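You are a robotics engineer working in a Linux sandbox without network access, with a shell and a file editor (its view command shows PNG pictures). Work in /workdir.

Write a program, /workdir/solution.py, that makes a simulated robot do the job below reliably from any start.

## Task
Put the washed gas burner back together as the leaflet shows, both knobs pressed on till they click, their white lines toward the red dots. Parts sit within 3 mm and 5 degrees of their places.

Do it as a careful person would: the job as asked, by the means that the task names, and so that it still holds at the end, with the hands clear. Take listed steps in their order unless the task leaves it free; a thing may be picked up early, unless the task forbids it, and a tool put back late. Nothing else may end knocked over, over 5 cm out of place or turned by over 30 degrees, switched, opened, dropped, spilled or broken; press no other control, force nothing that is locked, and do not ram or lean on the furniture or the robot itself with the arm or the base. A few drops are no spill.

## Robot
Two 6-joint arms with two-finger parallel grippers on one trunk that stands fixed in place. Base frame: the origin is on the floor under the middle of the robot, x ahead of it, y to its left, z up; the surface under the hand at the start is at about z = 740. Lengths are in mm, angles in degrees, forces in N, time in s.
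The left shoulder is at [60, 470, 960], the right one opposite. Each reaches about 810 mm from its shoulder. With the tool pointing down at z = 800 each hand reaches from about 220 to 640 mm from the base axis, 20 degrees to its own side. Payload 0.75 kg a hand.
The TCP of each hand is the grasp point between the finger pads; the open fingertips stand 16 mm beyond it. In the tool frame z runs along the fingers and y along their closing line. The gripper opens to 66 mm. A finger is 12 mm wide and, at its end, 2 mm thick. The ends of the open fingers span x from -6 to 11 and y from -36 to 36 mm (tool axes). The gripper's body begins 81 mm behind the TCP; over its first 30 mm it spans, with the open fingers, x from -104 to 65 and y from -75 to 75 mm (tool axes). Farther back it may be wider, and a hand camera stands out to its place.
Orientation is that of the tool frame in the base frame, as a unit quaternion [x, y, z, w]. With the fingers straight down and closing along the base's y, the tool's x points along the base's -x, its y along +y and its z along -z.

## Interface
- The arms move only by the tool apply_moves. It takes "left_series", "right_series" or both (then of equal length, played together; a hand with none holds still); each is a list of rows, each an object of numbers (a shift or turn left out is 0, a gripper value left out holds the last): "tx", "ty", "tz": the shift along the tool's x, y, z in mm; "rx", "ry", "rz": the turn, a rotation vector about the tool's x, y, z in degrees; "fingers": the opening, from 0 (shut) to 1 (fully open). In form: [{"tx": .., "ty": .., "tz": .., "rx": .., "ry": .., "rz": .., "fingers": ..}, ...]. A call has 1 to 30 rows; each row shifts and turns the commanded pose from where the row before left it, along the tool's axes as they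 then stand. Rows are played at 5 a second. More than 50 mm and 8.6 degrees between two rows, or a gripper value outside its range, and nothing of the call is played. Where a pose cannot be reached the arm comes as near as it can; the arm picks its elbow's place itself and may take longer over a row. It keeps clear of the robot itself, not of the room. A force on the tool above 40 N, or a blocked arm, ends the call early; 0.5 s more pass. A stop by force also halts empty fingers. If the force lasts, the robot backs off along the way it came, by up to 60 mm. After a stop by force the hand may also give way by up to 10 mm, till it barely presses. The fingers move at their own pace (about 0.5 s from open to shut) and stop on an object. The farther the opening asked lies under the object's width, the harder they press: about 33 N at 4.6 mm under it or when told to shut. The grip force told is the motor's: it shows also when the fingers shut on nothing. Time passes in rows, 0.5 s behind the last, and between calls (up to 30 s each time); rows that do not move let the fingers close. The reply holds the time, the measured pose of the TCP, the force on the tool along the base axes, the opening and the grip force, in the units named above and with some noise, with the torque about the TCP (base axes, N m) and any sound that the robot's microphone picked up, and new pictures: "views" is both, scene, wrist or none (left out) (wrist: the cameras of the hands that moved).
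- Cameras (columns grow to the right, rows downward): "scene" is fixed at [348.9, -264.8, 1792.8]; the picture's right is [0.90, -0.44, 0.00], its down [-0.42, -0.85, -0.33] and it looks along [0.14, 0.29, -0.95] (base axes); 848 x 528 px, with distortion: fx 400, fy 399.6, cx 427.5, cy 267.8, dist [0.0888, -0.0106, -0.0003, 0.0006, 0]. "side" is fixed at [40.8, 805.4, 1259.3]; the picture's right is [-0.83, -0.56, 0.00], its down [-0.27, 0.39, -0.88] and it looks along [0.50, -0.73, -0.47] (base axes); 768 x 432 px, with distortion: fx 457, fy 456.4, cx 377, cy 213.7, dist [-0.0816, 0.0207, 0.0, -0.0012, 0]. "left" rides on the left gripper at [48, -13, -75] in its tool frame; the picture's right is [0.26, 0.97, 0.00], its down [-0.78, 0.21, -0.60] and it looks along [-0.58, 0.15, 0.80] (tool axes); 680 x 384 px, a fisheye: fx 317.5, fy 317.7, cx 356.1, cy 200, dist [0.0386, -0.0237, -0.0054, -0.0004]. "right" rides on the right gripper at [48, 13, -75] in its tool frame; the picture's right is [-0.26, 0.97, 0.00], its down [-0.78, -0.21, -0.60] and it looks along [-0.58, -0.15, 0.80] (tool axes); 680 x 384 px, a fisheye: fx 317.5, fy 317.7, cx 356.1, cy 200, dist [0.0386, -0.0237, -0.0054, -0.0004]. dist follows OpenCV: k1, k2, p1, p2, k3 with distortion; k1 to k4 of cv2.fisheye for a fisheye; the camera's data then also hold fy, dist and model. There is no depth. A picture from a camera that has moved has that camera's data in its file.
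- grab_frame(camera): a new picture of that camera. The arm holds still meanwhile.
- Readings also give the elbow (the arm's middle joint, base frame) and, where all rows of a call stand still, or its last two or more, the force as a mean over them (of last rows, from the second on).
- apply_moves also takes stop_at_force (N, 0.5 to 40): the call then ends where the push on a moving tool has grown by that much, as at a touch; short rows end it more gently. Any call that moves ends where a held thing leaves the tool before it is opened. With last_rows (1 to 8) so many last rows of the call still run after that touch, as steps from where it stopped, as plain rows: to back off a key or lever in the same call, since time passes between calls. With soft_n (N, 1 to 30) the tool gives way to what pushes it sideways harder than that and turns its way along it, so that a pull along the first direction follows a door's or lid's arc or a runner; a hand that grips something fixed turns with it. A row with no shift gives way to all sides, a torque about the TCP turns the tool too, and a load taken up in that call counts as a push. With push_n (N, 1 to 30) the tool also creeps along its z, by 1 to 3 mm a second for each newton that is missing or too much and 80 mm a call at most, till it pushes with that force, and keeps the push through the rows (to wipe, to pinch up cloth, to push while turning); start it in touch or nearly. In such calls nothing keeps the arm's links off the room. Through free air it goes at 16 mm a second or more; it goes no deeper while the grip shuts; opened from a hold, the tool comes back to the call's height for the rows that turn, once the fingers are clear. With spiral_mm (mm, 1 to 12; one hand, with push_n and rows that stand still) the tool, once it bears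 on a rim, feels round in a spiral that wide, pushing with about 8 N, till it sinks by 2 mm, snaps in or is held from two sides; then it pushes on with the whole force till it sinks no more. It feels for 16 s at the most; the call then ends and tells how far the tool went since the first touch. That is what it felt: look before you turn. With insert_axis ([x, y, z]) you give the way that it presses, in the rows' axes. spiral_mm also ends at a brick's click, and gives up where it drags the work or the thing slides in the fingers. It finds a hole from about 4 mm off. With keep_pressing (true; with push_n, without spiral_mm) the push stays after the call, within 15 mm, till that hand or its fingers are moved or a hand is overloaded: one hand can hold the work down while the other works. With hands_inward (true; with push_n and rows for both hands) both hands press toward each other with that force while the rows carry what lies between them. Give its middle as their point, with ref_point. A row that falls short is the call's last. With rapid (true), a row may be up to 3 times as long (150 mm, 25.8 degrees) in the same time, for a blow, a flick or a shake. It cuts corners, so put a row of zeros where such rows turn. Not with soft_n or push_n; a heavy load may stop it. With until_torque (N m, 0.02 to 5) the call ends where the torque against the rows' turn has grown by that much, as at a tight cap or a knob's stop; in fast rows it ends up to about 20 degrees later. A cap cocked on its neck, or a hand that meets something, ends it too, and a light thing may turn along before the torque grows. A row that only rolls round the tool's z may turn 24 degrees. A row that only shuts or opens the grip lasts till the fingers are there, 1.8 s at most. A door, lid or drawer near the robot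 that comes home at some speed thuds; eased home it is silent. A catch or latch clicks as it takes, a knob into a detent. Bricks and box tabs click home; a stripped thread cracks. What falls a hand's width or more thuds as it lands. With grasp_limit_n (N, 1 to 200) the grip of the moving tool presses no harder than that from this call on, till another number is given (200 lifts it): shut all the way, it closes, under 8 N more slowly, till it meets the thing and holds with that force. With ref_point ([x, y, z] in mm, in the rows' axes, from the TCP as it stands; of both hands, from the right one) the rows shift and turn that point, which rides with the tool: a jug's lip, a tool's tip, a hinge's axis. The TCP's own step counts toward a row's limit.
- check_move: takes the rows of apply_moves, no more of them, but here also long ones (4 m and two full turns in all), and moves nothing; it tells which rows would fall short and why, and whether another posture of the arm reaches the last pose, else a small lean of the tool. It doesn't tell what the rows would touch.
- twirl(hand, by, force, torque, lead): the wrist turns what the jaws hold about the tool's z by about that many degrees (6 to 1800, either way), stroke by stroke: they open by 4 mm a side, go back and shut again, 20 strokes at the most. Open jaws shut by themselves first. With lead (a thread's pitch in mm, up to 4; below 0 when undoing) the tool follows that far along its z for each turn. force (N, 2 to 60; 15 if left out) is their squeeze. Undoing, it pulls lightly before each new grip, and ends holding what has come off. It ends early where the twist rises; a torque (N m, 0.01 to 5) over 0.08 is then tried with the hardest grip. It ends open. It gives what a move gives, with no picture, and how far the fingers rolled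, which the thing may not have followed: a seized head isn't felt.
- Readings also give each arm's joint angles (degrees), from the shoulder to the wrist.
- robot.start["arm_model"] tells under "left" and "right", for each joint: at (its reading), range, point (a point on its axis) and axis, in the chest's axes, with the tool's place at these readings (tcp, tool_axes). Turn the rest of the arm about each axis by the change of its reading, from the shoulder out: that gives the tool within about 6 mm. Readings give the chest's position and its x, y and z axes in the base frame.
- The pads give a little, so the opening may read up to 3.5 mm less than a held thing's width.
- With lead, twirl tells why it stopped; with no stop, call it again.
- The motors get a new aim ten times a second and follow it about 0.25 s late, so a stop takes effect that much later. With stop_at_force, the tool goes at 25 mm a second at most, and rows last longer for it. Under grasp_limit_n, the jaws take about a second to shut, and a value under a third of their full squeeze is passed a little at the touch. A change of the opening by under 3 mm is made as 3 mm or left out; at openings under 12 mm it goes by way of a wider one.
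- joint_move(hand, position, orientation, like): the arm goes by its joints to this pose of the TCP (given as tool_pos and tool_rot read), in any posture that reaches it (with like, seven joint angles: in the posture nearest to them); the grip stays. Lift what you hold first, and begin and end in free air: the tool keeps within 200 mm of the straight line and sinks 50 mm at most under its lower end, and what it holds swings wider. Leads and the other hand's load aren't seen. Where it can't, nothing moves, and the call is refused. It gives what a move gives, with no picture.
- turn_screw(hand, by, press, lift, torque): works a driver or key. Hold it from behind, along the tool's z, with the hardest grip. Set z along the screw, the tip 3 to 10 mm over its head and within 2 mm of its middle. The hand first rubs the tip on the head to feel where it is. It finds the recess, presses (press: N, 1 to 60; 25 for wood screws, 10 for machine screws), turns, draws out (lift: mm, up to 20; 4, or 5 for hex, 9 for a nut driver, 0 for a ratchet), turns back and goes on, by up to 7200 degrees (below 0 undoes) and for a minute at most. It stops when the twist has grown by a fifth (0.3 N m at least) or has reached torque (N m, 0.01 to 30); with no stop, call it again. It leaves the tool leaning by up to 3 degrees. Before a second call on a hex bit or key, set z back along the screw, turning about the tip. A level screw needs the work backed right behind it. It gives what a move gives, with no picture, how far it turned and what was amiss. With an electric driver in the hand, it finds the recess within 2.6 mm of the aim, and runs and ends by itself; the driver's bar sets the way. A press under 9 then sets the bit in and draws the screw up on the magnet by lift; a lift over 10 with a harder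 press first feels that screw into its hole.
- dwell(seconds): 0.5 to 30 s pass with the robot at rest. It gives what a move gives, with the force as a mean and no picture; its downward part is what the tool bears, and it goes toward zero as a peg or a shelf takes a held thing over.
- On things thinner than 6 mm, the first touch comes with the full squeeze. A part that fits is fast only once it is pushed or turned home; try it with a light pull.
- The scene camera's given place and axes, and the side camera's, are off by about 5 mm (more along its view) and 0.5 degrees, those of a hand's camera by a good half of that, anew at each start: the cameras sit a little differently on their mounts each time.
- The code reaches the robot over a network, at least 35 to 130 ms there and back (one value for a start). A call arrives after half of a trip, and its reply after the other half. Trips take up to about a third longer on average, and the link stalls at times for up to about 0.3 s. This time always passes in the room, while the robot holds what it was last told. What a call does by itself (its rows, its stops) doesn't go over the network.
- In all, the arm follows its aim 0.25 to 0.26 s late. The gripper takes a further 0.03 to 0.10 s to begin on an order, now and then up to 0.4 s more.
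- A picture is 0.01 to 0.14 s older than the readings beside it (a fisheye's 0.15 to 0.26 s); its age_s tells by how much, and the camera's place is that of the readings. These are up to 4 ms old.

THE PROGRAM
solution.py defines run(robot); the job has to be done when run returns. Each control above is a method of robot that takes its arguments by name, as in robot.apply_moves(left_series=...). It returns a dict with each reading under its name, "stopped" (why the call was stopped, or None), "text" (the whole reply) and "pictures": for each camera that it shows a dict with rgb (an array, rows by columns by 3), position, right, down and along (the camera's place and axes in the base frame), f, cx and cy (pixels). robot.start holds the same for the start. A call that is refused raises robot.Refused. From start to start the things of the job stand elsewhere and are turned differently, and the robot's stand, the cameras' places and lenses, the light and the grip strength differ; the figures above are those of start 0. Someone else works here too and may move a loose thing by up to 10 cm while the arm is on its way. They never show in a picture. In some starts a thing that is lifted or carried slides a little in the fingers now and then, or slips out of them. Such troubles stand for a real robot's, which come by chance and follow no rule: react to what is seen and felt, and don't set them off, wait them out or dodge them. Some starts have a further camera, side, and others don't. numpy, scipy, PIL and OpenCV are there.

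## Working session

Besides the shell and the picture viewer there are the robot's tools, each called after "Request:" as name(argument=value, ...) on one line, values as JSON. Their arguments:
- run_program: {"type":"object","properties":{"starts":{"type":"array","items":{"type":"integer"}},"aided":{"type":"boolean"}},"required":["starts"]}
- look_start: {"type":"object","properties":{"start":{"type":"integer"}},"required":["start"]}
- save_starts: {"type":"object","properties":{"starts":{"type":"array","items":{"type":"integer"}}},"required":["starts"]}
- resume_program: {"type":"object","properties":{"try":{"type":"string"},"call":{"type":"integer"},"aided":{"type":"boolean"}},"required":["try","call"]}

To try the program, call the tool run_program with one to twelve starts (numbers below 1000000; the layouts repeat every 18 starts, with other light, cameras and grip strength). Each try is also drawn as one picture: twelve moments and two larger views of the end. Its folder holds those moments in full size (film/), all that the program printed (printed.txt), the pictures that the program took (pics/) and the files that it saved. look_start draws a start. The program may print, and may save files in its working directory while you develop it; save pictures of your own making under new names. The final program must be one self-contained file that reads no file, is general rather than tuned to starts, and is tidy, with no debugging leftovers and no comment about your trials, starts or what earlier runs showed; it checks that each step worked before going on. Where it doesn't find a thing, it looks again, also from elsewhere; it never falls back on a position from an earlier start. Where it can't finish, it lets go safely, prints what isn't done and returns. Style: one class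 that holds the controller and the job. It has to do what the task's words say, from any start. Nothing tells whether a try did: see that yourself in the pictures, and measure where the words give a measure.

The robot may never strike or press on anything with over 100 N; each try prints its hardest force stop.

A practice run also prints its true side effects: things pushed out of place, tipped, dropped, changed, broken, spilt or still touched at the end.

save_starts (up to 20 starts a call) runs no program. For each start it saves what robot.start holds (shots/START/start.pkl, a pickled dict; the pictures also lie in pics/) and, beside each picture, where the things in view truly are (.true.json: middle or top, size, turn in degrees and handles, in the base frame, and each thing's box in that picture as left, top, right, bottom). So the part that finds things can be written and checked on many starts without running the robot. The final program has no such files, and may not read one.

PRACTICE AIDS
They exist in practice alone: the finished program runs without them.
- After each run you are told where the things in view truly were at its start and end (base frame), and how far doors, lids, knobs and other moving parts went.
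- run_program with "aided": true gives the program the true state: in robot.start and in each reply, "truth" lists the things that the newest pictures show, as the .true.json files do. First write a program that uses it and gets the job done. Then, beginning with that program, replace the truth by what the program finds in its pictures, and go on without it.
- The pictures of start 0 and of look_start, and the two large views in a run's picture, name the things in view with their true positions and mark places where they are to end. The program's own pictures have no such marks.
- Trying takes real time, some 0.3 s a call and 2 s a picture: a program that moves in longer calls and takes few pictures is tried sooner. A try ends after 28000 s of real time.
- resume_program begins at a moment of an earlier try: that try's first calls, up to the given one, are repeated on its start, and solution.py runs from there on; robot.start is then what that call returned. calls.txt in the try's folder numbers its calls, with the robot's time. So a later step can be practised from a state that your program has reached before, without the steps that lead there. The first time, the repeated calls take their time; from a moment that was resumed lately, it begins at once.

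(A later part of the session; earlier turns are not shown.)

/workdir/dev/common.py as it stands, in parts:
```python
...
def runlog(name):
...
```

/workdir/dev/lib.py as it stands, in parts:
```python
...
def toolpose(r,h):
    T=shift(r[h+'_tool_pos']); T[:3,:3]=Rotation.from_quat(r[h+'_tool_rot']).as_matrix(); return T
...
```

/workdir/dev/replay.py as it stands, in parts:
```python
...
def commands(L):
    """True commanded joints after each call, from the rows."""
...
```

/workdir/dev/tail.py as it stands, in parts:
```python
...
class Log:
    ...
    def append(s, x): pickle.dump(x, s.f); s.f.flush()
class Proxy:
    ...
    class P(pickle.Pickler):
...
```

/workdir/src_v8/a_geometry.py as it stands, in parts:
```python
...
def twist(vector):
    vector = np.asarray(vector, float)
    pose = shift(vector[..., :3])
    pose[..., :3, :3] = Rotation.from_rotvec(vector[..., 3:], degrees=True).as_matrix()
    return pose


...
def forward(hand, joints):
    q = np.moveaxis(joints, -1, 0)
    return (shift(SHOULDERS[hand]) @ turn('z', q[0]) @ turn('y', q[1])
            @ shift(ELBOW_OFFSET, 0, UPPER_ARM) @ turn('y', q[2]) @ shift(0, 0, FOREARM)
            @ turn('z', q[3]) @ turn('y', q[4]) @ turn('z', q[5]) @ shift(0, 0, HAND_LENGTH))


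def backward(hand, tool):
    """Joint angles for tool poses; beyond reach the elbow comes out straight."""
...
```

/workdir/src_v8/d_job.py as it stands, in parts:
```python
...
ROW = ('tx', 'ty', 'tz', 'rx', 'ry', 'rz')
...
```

View /workdir/v/f.png

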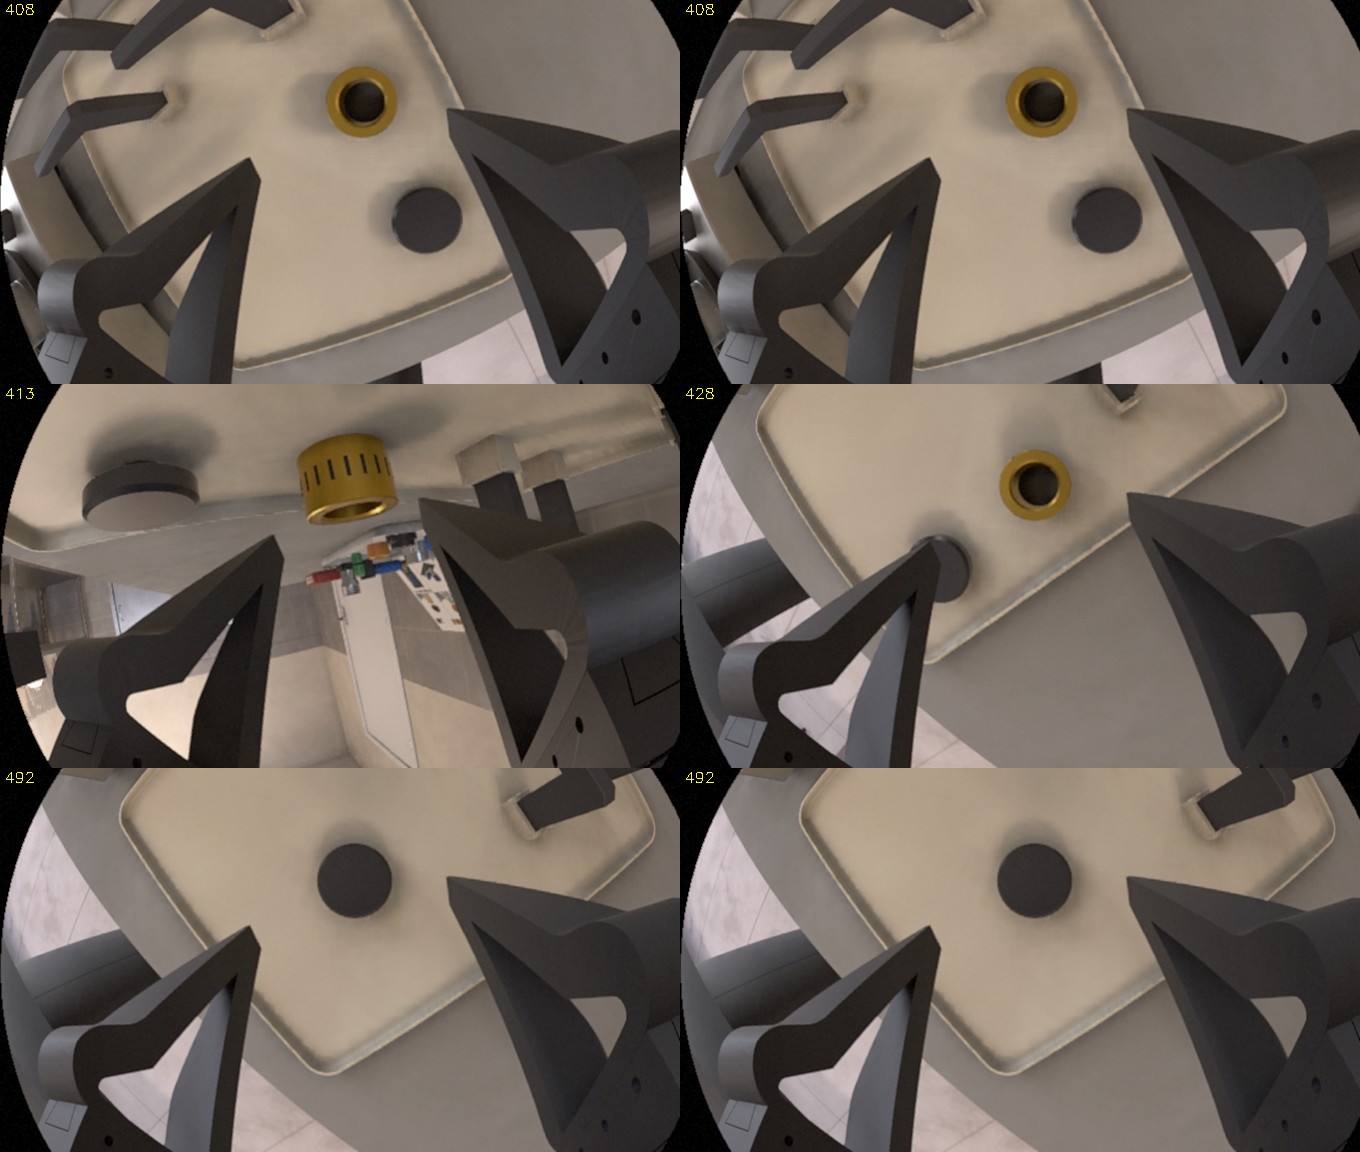

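```bash
cd /workdir; grep -n "def runlog" -A8 dev/common.py; sed -i "s|^def rundir(name): .*|def rundir(name): return f'/workdir/runs/{name}' if os.path.isdir(f'/workdir/runs/{name}') else sorted(glob.glob(f'/workdir/runs/{name}*'))[-1]|" dev/replay.py; for s in 1 6 8 10 13 14 16; do echo "== $s"; dev/n 020_start$s | grep -E "MOVE knob _put|inserted|sits|snap" | awk '/MOVE knob _put/{k=1} k' | grep -v "sits -[1-9][0-9]" | cut -c1-110; done
```

```text
14:def runlog(name):
15-    import glob
16-    d=sorted(glob.glob(f'/workdir/runs/{name}*'))[-1]
17-    import os
18-    if os.path.exists(d+'/log.pkl'): return pickle.load(open(d+'/log.pkl','rb'))
19-    f=open(d+'/log.pks','rb'); L=[]
20-    try:
21-        while True: L.append(pickle.load(f))
22-    except (EOFError,pickle.UnpicklingError): return L
== 1
1063 1844 MOVE knob _put right 7.24 128 10.00 q [47.36 11. 87.11 36.79 37.4 -4. ]
1081 1865 !! ['heard: snap']
1081 1865 inserted 0 [0. 0.] [-0.12 0.92 -1.46 0.19 0.05 0.18] True
1086 1869 sits -0.06 [ 0.33 0.36 -0.22] 0.49 -1.75
1161 2026 MOVE knob _put right 2.27 197 35.00 q [48.51 8.42 93.99 40.7 26.39 51.9 ]
1164 2034 MOVE knob _put right 6.24 197 35.00 q [ 63.27 53.92 47.14 9.69 43.93 -14.2 ]
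1195 2088 MOVE knob _put right 4.02 42 35.00 q [ 53.12 37.08 94.3 -39.59 61.21 -55.6 ]
1222 2124 !! ['heard: snap', 'stops so far: 1, the hardest at 43 N']
1222 2124 inserted 0 [0. 0.] [-1.33 13.53 -3.75 3.04 -0.07 0.35] True
1227 2128 sits 0.14 [-0.24 0.07 -0.1 ] 0.73 -14.29
1232 2147 sits -0.25 [-0.24 0.58 -0.33] 0.23 -17.33
1234 2150 sits -0.15 [ 0.31 0.46 -0.21] 0.18 -18.18
1236 2154 sits -0.34 [-0.6 0.26 -0.43] 0.26 -14.04
1238 2158 sits -0.33 [-0.07 0.29 -0.41] 0.23 -14.44
1261 2183 MOVE knob _put left 1.66 89 10.00 q [-52.41 23.34 96.02 11.39 63.3 66.6 ]
1276 2197 !! ['heard: snap', 'stops so far: 1, the hardest at 43 N']
1276 2197 inserted 0 [0. 0.] [ 0.71 -0.02 -0.49 0.31 -0.2 0.71] True
1281 2202 sits 0.26 [0.16 0.11 0.01] 0.76 0.74
1283 2208 sits 0.09 [-0.25 -0.04 -0.24] 1.79 -0.88
1285 2212 sits 4.87 [ 0.08 -0.64 3.68] 3.22 2.38
1287 2214 sits -0.60 [-0.6 -1.72 -0.77] 0.27 4.31
1289 2218 sits 3.80 [0.34 0.16 3.19] 3.63 -1.87
1291 2221 sits 0.68 [-0.05 0.21 0.12] 3.01 -0.34
1293 2224 sits 0.26 [-0.39 0.08 -0.18] 2.31 1.32
1295 2228 sits -0.42 [ 0.83 -1.5 -0.67] 0.64 -0.21
== 6
 829 1290 MOVE knob _put left 2.83 54 20.00 q [-17.6 19.03 122.19 -38.8 34.49 -85. ]
 850 1313 !! ['heard: snap']
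 850 1313 inserted 0 [0. 0.] [ 0.05 -1.61 -0.61 -1.41 -0.17 -0.31] True
 855 1317 sits 0.24 [-0.08 0.05 0.14] 0.30 -0.00
 893 1385 MOVE knob _put left 1.03 99 0.00 q [-21.01 6.52 139.32 -4.4 32.8 -76.4 ]
 910 1405 !! ['heard: snap']
 910 1405 inserted 0 [0. 0.] [-0.59 -1.11 -0.4 -0.43 -0.24 0.04] True
 915 1409 sits 0.26 [0.05 0.44 0.14] 0.37 0.83
 921 1428 sits 3.24 [ 0.07 -0.05 3. ] 2.27 1.31
 927 1446 sits 0.17 [-0.3 0.14 -0.18] 1.92 1.25
 929 1449 sits 0.20 [-0.18 -0.04 0.09] 0.62 0.12
 935 1467 sits 0.30 [-0.28 0.03 -0.12] 2.22 -0.84
 937 1469 sits 0.20 [ 0.41 -0.01 0.02] 0.47 -0.09
== 8
1048 1867 MOVE knob _put right 0.83 149 20.00 q [ 32.58 44.57 63.93 100.68 96.79 55.5 ]
1051 1878 MOVE knob _put right 4.82 149 20.00 q [ 54.78 26.87 92.59 16.7 35.9 -27.5 ]
1053 1880 MOVE knob _put right 8.83 149 20.00 q [ 54.75 26.6 93.08 16.79 35.39 -27.9 ]
1082 1925 MOVE knob _put right 1.05 120 10.00 q [ 30.61 25.11 108.22 -7.2 40.91 43.7 ]
1102 1946 !! ['heard: snap']
1102 1946 inserted 0 [0. 0.] [ 1.44 0.37 -1.93 0.45 -0.67 0.33] True
1107 1951 sits -0.19 [-0.59 0.3 -0.29] 0.30 0.03
== 10
 910 1467 MOVE knob _put right 1.36 111 0.00 q [35.67 46.63 58.3 93.7 94.48 -3.7 ]
 913 1481 MOVE knob _put right 0.64 110 0.00 q [ 57.92 23.47 95.73 -4.59 51.53 -160.7 ]
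 929 1495 !! ['heard: snap']
 929 1495 inserted 0 [0. 0.] [ 2.03 1.76 1.06 0.89 -0.84 0.1 ] True
 934 1499 sits 0.30 [-0.01 -0.08 0.04] 0.80 1.00
 953 1533 MOVE knob _put left 1.02 118 0.00 q [-27.19 13.51 128.31 0.7 40.5 10.3 ]
 973 1554 !! ['heard: snap']
 973 1554 inserted 0 [0. 0.] [ 1.76 -0.53 -2.97 -0.58 -0.73 0.01] True
 978 1558 sits 0.01 [-0.06 -0.34 -0.1 ] 0.36 0.47
 980 1562 sits -0.09 [-0.28 0.07 -0.16] 0.12 0.99
 982 1565 sits 0.47 [-0.21 -0.07 0.07] 2.19 0.56
 988 1582 sits 0.21 [-0.34 -0.14 -0.24] 2.40 -1.23
 990 1585 sits 4.02 [0.79 0.44 3.55] 2.84 -1.77
 992 1588 sits 3.79 [0.34 0.23 3.19] 3.48 -3.44
 994 1592 sits 0.31 [-0.16 0.06 0.11] 1.06 -0.33
 996 1595 sits -0.05 [-0.22 0.64 -0.17] 0.32 -0.25
== 13
 878 1491 MOVE knob _put left 2.20 190 28.00 q [ -44.03 12.66 136.56 56.98 28.52 -116.8 ]
 902 1516 !! ['heard: snap']
 902 1516 inserted 0 [0. 0.] [ 1.96 -1.94 -1.42 -1.13 -1.57 -0.56] True
 907 1520 sits 0.13 [ 0.73 -0.54 0.02] 0.34 -1.03
 950 1609 MOVE knob _put left 1.03 112 0.00 q [-41.88 22.41 112.02 0.81 42.81 -17.9 ]
 953 1618 MOVE knob _put left 1.29 112 0.00 q [-59.92 41.87 63.3 1.19 72.72 57.9 ]
 965 1629 inserted 0 [0. 0.] [-0.23 -0.04 11.45 -0.15 -0.38 0.07] False
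 967 1631 MOVE knob _put left 5.41 112 0.00 q [-63.53 49.5 48.91 10.49 88.41 51.1 ]
1000 1675 MOVE knob _put left 1.60 106 0.00 q [-30.79 30.41 97.99 0.9 49.49 35.2 ]
1020 1700 !! ['heard: snap']
1020 1700 inserted 0 [0. 0.] [ 0.53 -0.74 -2.05 -0.47 -0.62 0. ] True
1025 1704 sits 0.04 [-0.12 -0.07 -0.1 ] 0.42 0.08
1028 1714 sits -0.35 [-2.65 1.07 -0.53] 1.03 3.41
1030 1716 sits 4.02 [ 0.12 -0.02 3.52] 3.09 -1.73
1036 1734 sits 1.28 [0.01 0.78 0.61] 3.57 4.15
1038 1738 sits 3.09 [0.3 0.15 2.92] 1.86 1.64
== 14
 917 1480 MOVE knob _put left 1.50 79 10.00 q [ 6.13 19.8 117.81 -5.78 47.81 -44.5 ]
 929 1497 inserted 0 [0. 0.] [ 0.36 -0.47 10.1 -0.13 -0.18 0.38] False
 940 1507 inserted 1 [-0.75 0.5 ] [ 0.06 -0.23 10.18 -0.21 -0.08 0.15] False
 956 1520 !! ['heard: snap']
 956 1520 inserted 2 [-1.25 0.25] [ 0.17 -0.65 -1.44 -0.37 -0.7 0.81] True
 961 1524 sits 0.23 [ 0.12 -0.14 -0.02] 0.74 0.63
1034 1704 MOVE knob _put right 5.28 42 35.00 q [58.12 12.23 81.38 -9. 42.87 97.5 ]
1054 1728 !! ['heard: snap', 'stops so far: 1, the hardest at 40 N', 'stopped in row 1 (right hand): the force
1054 1728 MOVE knob _put right 9.55 42 35.00 q [ 66.07 64.78 32.51 15.49 53.22 150.9 ]
== 16
 790 1340 MOVE knob _put left 1.13 117 0.00 q [ -5.37 21.75 113.97 1.41 43.8 -39.4 ]
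 821 1386 MOVE knob _put left 1.44 117 0.00 q [-16.81 24.72 108.41 1.39 46.3 -56.4 ]
 840 1410 !! ['heard: snap']
 840 1410 inserted 0 [0. 0.] [ 0.92 -0.5 -0.81 -0.31 -0.21 0.35] True
 845 1414 sits 0.03 [-0.18 0.27 -0.11] 0.43 0.34
 862 1439 MOVE knob _put left 0.83 99 0.00 q [ -5.3 4.69 141.57 1.2 32.59 8. ]
 878 1459 !! ['heard: snap']
 878 1459 inserted 0 [0. 0.] [ 0.23 0.1 -1.57 -0.02 -0.08 0.04] True
 883 1464 sits -0.03 [ 0.12 -0.49 -0.16] 0.39 0.53
 885 1469 sits 3.93 [0.38 0.34 3.45] 2.89 -1.19
 887 1473 sits 1.43 [0.82 0.41 0.8 ] 3.39 -4.37
 893 1492 sits 1.00 [-0.19 0.03 -0.17] 1.24 -0.68
 898 1509 sits 4.28 [-3.47 1.84 3.69] 3.19 2.09
 900 1512 sits 0.75 [-0.65 -0.19 0.19] 2.97 0.13
 902 1515 sits 4.01 [0.29 0.04 3.41] 3.55 -1.75
 904 1518 sits 0.84 [0.21 0.22 0.18] 3.57 -0.29
 906 1523 sits -0.06 [-1.4 0.18 -0.27] 0.55 -0.15
```

```bash
cd /workdir; sed -i "s|    d=sorted(glob.glob(f'/workdir/runs/{name}\*'))\[-1\]|    d=sorted(glob.glob(f'/workdir/runs/{name}')or glob.glob(f'/workdir/runs/{name}*'))[-1]|" dev/common.py; dev/x <<'E'
L=runlog('020_start1')
for n in range(1111,1120):
    a,k,r=L[n]; print(n,a,len((k or {}).get('left_series',[])),r['clock'],r['left_tool_pos'],r['left_joint angles'],r['left_contact_force'],r['left_elbow'],r['left_opening'])
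print(L[1116][2]['text'][:400])
for i,h,Q,q,r in commands(L):
    if i in (1112,1113,1114,1115,1116): 
        print(i); print(np.c_[Q,forward(h,Q)[:,:3,3]][::3].round())
E
```

```text
Traceback (most recent call last):
  File "/workdir/dev/_x.py", line 4, in <module>
    a,k,r=L[n]; print(n,a,len((k or {}).get('left_series',[])),r['clock'],r['left_tool_pos'],r['left_joint angles'],r['left_contact_force'],r['left_elbow'],r['left_opening'])
                                                               ~^^^^^^^^^
KeyError: 'clock'
```

```bash
cd /workdir; dev/x <<'E'
L=runlog('020_start1')
for n in range(1111,1120):
    a,k,r=L[n]
    if 'clock' in r: print(n,a,len((k or {}).get('left_series',[])),r['clock'],r['left_tool_pos'],r['left_joint angles'],r['left_contact_force'],r['left_elbow'],r['left_opening'])
    else: print(n,a,r if 'refused' in r else list(r))
print(L[1116][2]['text'][:400])
L2=[x for x in L]
for i in (1112,1113,1114,1115,1116):
    a,k,r=L[i]
    if a=='apply_moves':
        j=i-1
        while 'left_tool_pos' not in L[j][2]: j-=1
        T=toolpose(L[j][2],'left'); P=[]
        for row in k['left_series']:
            T=T@twist([row.get(x,0) for x in ROW]); P.append(np.r_[backward('left',T),T[:3,3]])
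        print(i); print(np.array(P)[::4].round())
E
```

```text
1111 grab_frame ['stopped', 'text', 'taken', 'truth', 'pictures']
1112 apply_moves 30 1933.6 [366.2, 422.5, 851.0] [13.2, 23.9, 0.0, 105.0, -7.0, 81.7, -89.2] [-6.5, 2.1, 0.5] [231.0, 430.1, 1210.1] 42.6
1113 apply_moves 24 1938.9 [385.8, 420.3, 784.7] [11.7, 50.3, 0.0, 82.4, -5.1, 100.9, -165.6] [-7.8, 1.5, 4.0] [323.1, 416.0, 1106.0] 42.6
1114 grab_frame ['stopped', 'text', 'taken', 'truth', 'pictures']
1115 apply_moves 30 1945.8 [381.3, 427.6, 779.8] [5.9, 49.2, 0.0, 84.9, 2.7, 98.1, 17.3] [4.2, 0.3, -0.4] [325.0, 442.9, 1111.1] 42.6
1116 apply_moves 30 1952.7 [383.7, 440.4, 787.6] [-10.1, 56.5, 0.0, 82.0, 27.0, 108.6, 147.7] [4.4, 0.5, 1.3] [338.9, 520.0, 1076.0] 42.6
1117 apply_moves 23 1957.9 [371.4, 416.4, 861.9] [13.2, 8.5, 0.0, 120.3, -6.4, 57.5, 155.8] [7.2, -1.8, -2.0] [161.1, 446.1, 1248.1] 65.5
1118 joint_move 0 1958.7 [369.5, 412.8, 861.9] [13.9, 8.6, 0.0, 120.4, -6.4, 57.8, 156.4] [-2.0, -0.1, 1.2] [160.1, 445.0, 1248.0] 65.5
1119 grab_frame ['stopped', 'text', 'taken', 'truth', 'pictures']
clock: 1952.7
left_tool_pos: [383.7, 440.4, 787.6]
left_tool_rot: [0.807, -0.097, -0.42, 0.404]
left_contact_force: [4.4, 0.5, 1.3]
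left_moment: [0.45, -0.29, 0.13]
left_opening: 42.6
left_finger_force: 0.1
left_joint angles: [-10.1, 56.5, 0.0, 82.0, 27.0, 108.6, 147.7]
left_elbow: [338.9, 520.0, 1076.0]
right_tool_pos: [287.1, -618.6, 1010.9]
right_tool_rot: [0.261, 0.965, -0.001, 0.004]
right_co
1112
[[-15.  -7. 141.  10.  36. -42. 330. 417. 860.]
 [-15.  -6. 140.  10.  37. -39. 331. 417. 859.]
 [-15.  -4. 137.  10.  41. -29. 335. 418. 859.]
 [-15.  -0. 133.   9.  46. -14. 340. 420. 858.]
 [-15.   5. 127.   9.  53.   7. 347. 421. 856.]
 [-14.  10. 121.   8.  61.  30. 355. 422. 855.]
 [-14.  16. 113.   8.  70.  56. 362. 423. 854.]
 [-13.  22. 106.   7.  80.  83. 368. 423. 854.]]
1113
[[-13.  25. 103.   7.  84.  96. 368. 422. 851.]
 [-13.  31.  96.   6.  93. 121. 374. 421. 852.]
 [-12.  36.  90.   6. 100. 142. 379. 420. 853.]
 [-12.  40.  85.   5. 106. 160. 383. 419. 853.]
 [-12.  45.  84.   5. 104. 165. 385. 419. 821.]
 [-12.  50.  83.   5. 101. 165. 385. 419. 787.]]
1115
[[-12.  49.  83.   5. 101. 166. 386. 421. 792.]
 [ -9.  48.  84.   1.  99. 172. 385. 424. 789.]
 [ -8.  48.  85.   0.  99. 142. 384. 425. 789.]
 [ -7.  48.  85.  -1.  99. 112. 384. 426. 788.]
 [ -7.  48.  85.  -1.  99.  82. 383. 427. 787.]
 [ -7.  48.  85.  -2.  98.  51. 382. 427. 785.]
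 [ -6.  49.  85.  -2.  98.  20. 381. 428. 783.]
 [ -6.  49.  85.  -3.  98. -10. 380. 428. 782.]]
1116
[[  -6.   49.   85.   -3.   98.  -25.  381.  428.  779.]
 [  -5.   49.   85.   -3.   98.  -56.  380.  428.  778.]
 [  -5.   50.   85.   -4.   98.  -86.  380.  429.  778.]
 [  -4.   50.   85.   -5.   98. -116.  379.  429.  777.]
 [  -4.   50.   85.   -5.   98. -146.  379.  430.  777.]
 [  -3.   50.   85.   -6.   98. -176.  379.  430.  777.]
 [   6.   54.   84.  -18.  101. -155.  378.  441.  771.]
 [  12.   61.   81.  -27.  109. -138.  373.  450.  765.]]
```

```bash
cd /workdir; echo s8; dev/c 020_start8 640 665; dev/c 020_start8 780 830; echo s11; dev/c 020_start11 270 290 ; echo s13; dev/n 020_start13 950 970 | grep -v " base "; echo s14;  dev/n 020_start14 917 956 | grep -v " base "
```

```text
s8
 643 1149 placed pan prong 0.99 0.99 86 [-0.34 -0.06 -0.04 -0.27 -0.1 0.43]
 643 1149 sits -0.01 [-0.34 -0.06 -0.04] 0.29 0.43
 643 1149 checkpoint 8
 645 1155 MOVE pan prong _pick right 17.89 122 20.00 q [ 35.48 32.9 75.37 -23.81 69.28 84.3 ]
 659 1174 creep [-1.38 -0.95 -4.52] stalled 0.00 push -2.20 (10)
 662 1177 SETBACK the fingers did not close on the pan prong
 664 1182 MOVE pan prong _pick right 20.09 22 20.00 q [ 12.48 16.33 103.17 19.7 40.27 -39.1 ]
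 781 1400 held 0.79 1.00 105 [-0.39 -0.16 4.19 -0.05 -0.64 -0.2 ] opening 8.60
 781 1400 MOVE pan prong _pass right 12.40 143 150.00 q [-33.09 -15.21 115.77 0.01 79.49 -3.2 ]
 784 1411 held 0.95 0.95 103 [-0.38 0.1 -0.42 0.05 0.26 0.17] opening 8.60
 797 1430 creep [-0.48 -2.53 -4.46] stalled 0.00 push -2.30 (9)
 804 1445 SETBACK the fingers did not close on the pan prong
 804 1445 MOVE pan prong _pass right 12.77 147 120.00 q [-33.29 -14.91 115.81 0. 79.21 -3.4 ]
 806 1451 held 0.94 0.94 104 [ 0.04 0.32 0.08 0.14 -0.08 0.08] opening 8.60
 818 1469 creep [-0.01 -0.37 -0.09] stalled 0.00 push -2.10 (8)
 819 1470 closed 8.30 8.70
 826 1483 held 0.45 0.84 32 [ 1.34 0.13 2.06 0.19 -2.29 0.19] opening 8.30
 826 1483 MOVE pan prong _pass left 8.00 153 38.00 q [ 33.28 -15.36 115.67 -0.11 79.45 3. ]
 829 1495 held 0.69 0.69 39 [-0.02 -0.29 0. -0.1 0.13 0.1 ] opening 8.30
s11
 271 442 sought knob False 0.68 [566.21 448.94 755.48] [ 0. -0. 1.]
 271 442 MOVE mixer tube _pick left 4.03 169 28.00 q [-11.36 44.24 66.13 20.41 63.01 102.6 ]
 283 461 creep [-0.02 0.19 0.45] stalled 0.00 push 3.20 (8)
 284 462 closed 14.80 15.80
 286 464 held 0.93 0.93 58 [ 0.27 -0.17 0.53 -0.09 0.08 0.01] opening 14.80
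 287 467 !! ["left hand out of reach, approached as far as the arm can: row 7 (row 7: the arm can't take that pose from this posture; short by 7.0 mm and 4.0 degrees)"]
 287 467 SETBACK the left arm was halted (reach)
 287 467 MOVE mixer tube _put left 7.32 169 28.00 q [ 0.02 37.36 97.32 -53.2 7. 40.9 ]
 290 474 held 0.98 0.98 55 [-0.16 0.07 -0.18 -0.01 0.13 -0. ] opening 14.80
s13
 950 1609 held 0.99 0.99 87 [ 0.08 -0.38 -0.49 -0.61 -0.06 0.01] opening 29.00
 950 1609 MOVE knob _put left 1.03 112 0.00 q [-41.88 22.41 112.02 0.81 42.81 -17.9 ]
 953 1618 held 0.62 0.83 81 [ -1.94 -5.22 -2.63 -11.09 5.12 0.06] opening 29.00
 953 1618 MOVE knob _put left 1.29 112 0.00 q [-59.92 41.87 63.3 1.19 72.72 57.9 ]
 955 1621 held 0.82 0.82 82 [ 0.22 0.31 -0.78 -0.7 0.29 0.01] opening 28.80
 957 1623 creep [ 1.94 -0.66 42.07] stalled 1.34 push 1.70
 958 1624 creep [ 0.27 0.35 38.35] stalled 0.00 push 2.30
 959 1625 creep [ 0.19 0.92 33.61] stalled 0.00 push 1.50
 960 1625 creep [-0.22 0.63 31.5 ] stalled 0.00 push 1.80
 961 1626 creep [-0.4 0.73 29.68] stalled 0.28 push 2.70
 962 1627 creep [-0.47 0.17 27.32] stalled 0.00 push 3.10
 963 1628 creep [-0.62 0.13 24.71] stalled 0.00 push 3.10
 964 1628 creep [-0.42 0.26 23.56] stalled 1.28 push 6.30
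 965 1629 creep [-0.23 -0.05 23.45] stalled 4.12 push 11.10
 965 1629 inserted 0 [0. 0.] [-0.23 -0.04 11.45 -0.15 -0.38 0.07] False
 967 1631 held 0.83 0.83 82 [-0.02 -0.1 -0.3 -0.49 0.1 0.03] opening 28.80
 967 1631 SETBACK the white line of the knob is not seen
 967 1631 MOVE knob _put left 5.41 112 0.00 q [-63.53 49.5 48.91 10.49 88.41 51.1 ]
 969 1633 held 0.85 0.85 82 [-0.05 -0.03 -0.13 -0.38 0.1 0.02] opening 28.80
 969 1633 SETBACK the white line of the knob is not seen
 969 1633 MOVE knob _set_down left 4.97 112 0.00 q [-63.57 50.46 47.68 10.88 89.6 51.3 ]
s14
 917 1480 held 0.86 0.86 83 [-0.61 0.03 -0.38 1.11 0.49 -0.02] opening 28.40
 917 1480 MOVE knob _put left 1.50 79 10.00 q [ 6.13 19.8 117.81 -5.78 47.81 -44.5 ]
 920 1489 held 0.96 0.96 82 [-0.07 0.28 0.49 -0.01 0.19 0. ] opening 28.40
 922 1492 creep [ 0.67 -0.71 39.21] stalled 0.00 push 1.40
 923 1492 creep [ 0.01 -0.17 37.16] stalled 0.00 push 3.20
 924 1493 creep [-0. -0.04 33. ] stalled 0.00 push 2.90
 925 1494 creep [ 0.03 -0.05 31.35] stalled 0.52 push 3.30
 926 1495 creep [ 0.2 -0.28 27.99] stalled 0.00 push 3.40
 927 1496 creep [ 0.28 -0.27 25.46] stalled 0.00 push 3.10
 928 1496 creep [ 0.4 -0.23 22.31] stalled 0.00 push 3.10
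 929 1497 creep [ 0.37 -0.45 22.1 ] stalled 2.69 push 13.00
 929 1497 inserted 0 [0. 0.] [ 0.36 -0.47 10.1 -0.13 -0.18 0.38] False
 931 1499 held 0.96 0.96 81 [-0.01 0.02 0.19 0.17 0.22 -0.02] opening 28.40
 933 1501 creep [-1.25 0.96 39.1 ] stalled 0.00 push 0.60
 934 1502 creep [-1.56 1.84 35.65] stalled 0.00 push 2.10
 935 1503 creep [-0.19 1.36 32.46] stalled 0.00 push 1.70
 936 1504 creep [ 0.59 0.43 29.83] stalled 0.00 push 2.20
 937 1504 creep [ 1.46 -0.6 27.28] stalled 0.00 push 3.60
 938 1505 creep [ 1.81 -0.94 24.77] stalled 0.00 push 4.50
 939 1506 creep [ 1.16 -0.28 22.6 ] stalled 0.00 push 5.00
 940 1507 creep [ 0.82 -0.73 22.18] stalled 2.36 push 11.50
 940 1507 inserted 1 [-0.75 0.5 ] [ 0.06 -0.23 10.18 -0.21 -0.08 0.15] False
 942 1508 held 1.00 1.00 80 [ 0.04 -0.01 0.15 0.11 0.08 -0.01] opening 28.40
 944 1510 creep [-0.12 0.62 39.93] stalled 0.00 push 2.70
 945 1511 creep [-0.05 0.94 37.28] stalled 0.00 push 3.10
 946 1512 creep [ 0.42 0.51 33.85] stalled 0.00 push 3.30
 947 1513 creep [ 0.93 0.14 30.46] stalled 0.00 push 3.10
 948 1514 creep [ 0.2 0.42 27.82] stalled 0.00 push 2.80
 949 1514 creep [ 0.2 0.45 24.99] stalled 0.00 push 3.30
 950 1515 creep [ 0.57 0.05 22.33] stalled 0.00 push 3.40
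 951 1516 creep [ 0.72 -0.13 19.41] stalled 0.00 push 4.00
 952 1517 creep [ 0.87 0.19 17.06] stalled 0.00 push 3.90
 953 1518 creep [ 0.97 0.03 13.84] stalled 0.00 push 3.10
 954 1519 creep [ 1.23 -0.59 12.44] stalled 0.90 push 7.00
 955 1519 creep [ 1.3 -0.66 11.53] stalled 2.53 push 11.70
 956 1520 !! ['heard: snap']
 956 1520 creep [ 1.44 -0.9 10.56] stalled 4.07 push 13.50
 956 1520 inserted 2 [-1.25 0.25] [ 0.17 -0.65 -1.44 -0.37 -0.7 0.81] True
```

```bash
cd /workdir; ls; ls dev; wc -l src/*
```

```text
dev
pics
runs
shots
solution.py
src
src_v5
src_v6
src_v7
src_v8
start0
v
_x.py
base.pkl
base2.pkl
basepar.pkl
build.py
c
cmd17_0.pkl
cmd17_5.pkl
common.py
errmodel.py
errmodel2.py
fitbase.py
fitparts.py
fric.py
h_019_start0.pkl
h_019_start12.pkl
h_019_start13.pkl
h_019_start2.pkl
h_019_start3.pkl
h_019_start5.pkl
h_019_start7.pkl
h_019_start9.pkl
harness.py
harvest.pkl
harvest.py
harvest19.py
hv.py
lib.py
lib_v5.py
lib_v6.py
lib_v7.py
moved.py
n
p
replay.py
resume.py
s
slides.py
stiff.py
t1.py
t2.py
t_cal.py
t_chain.py
t_fall.py
t_fr.py
t_fr2.py
t_h.py
t_held.py
t_ik.py
t_ik2.py
t_ik3.py
t_l.py
t_lag.py
t_lag2.py
t_lag3.py
t_plan.py
t_scan.py
tail.py
trace.py
vis.py
x
x1.py
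x2.py
x3.py
x4.py
xlib.py
  197 src/a_geometry.py
  216 src/b_shapes.py
  320 src/c_vision.py
  995 src/d_job.py
    2 src/e_run.py
 1730 total
```

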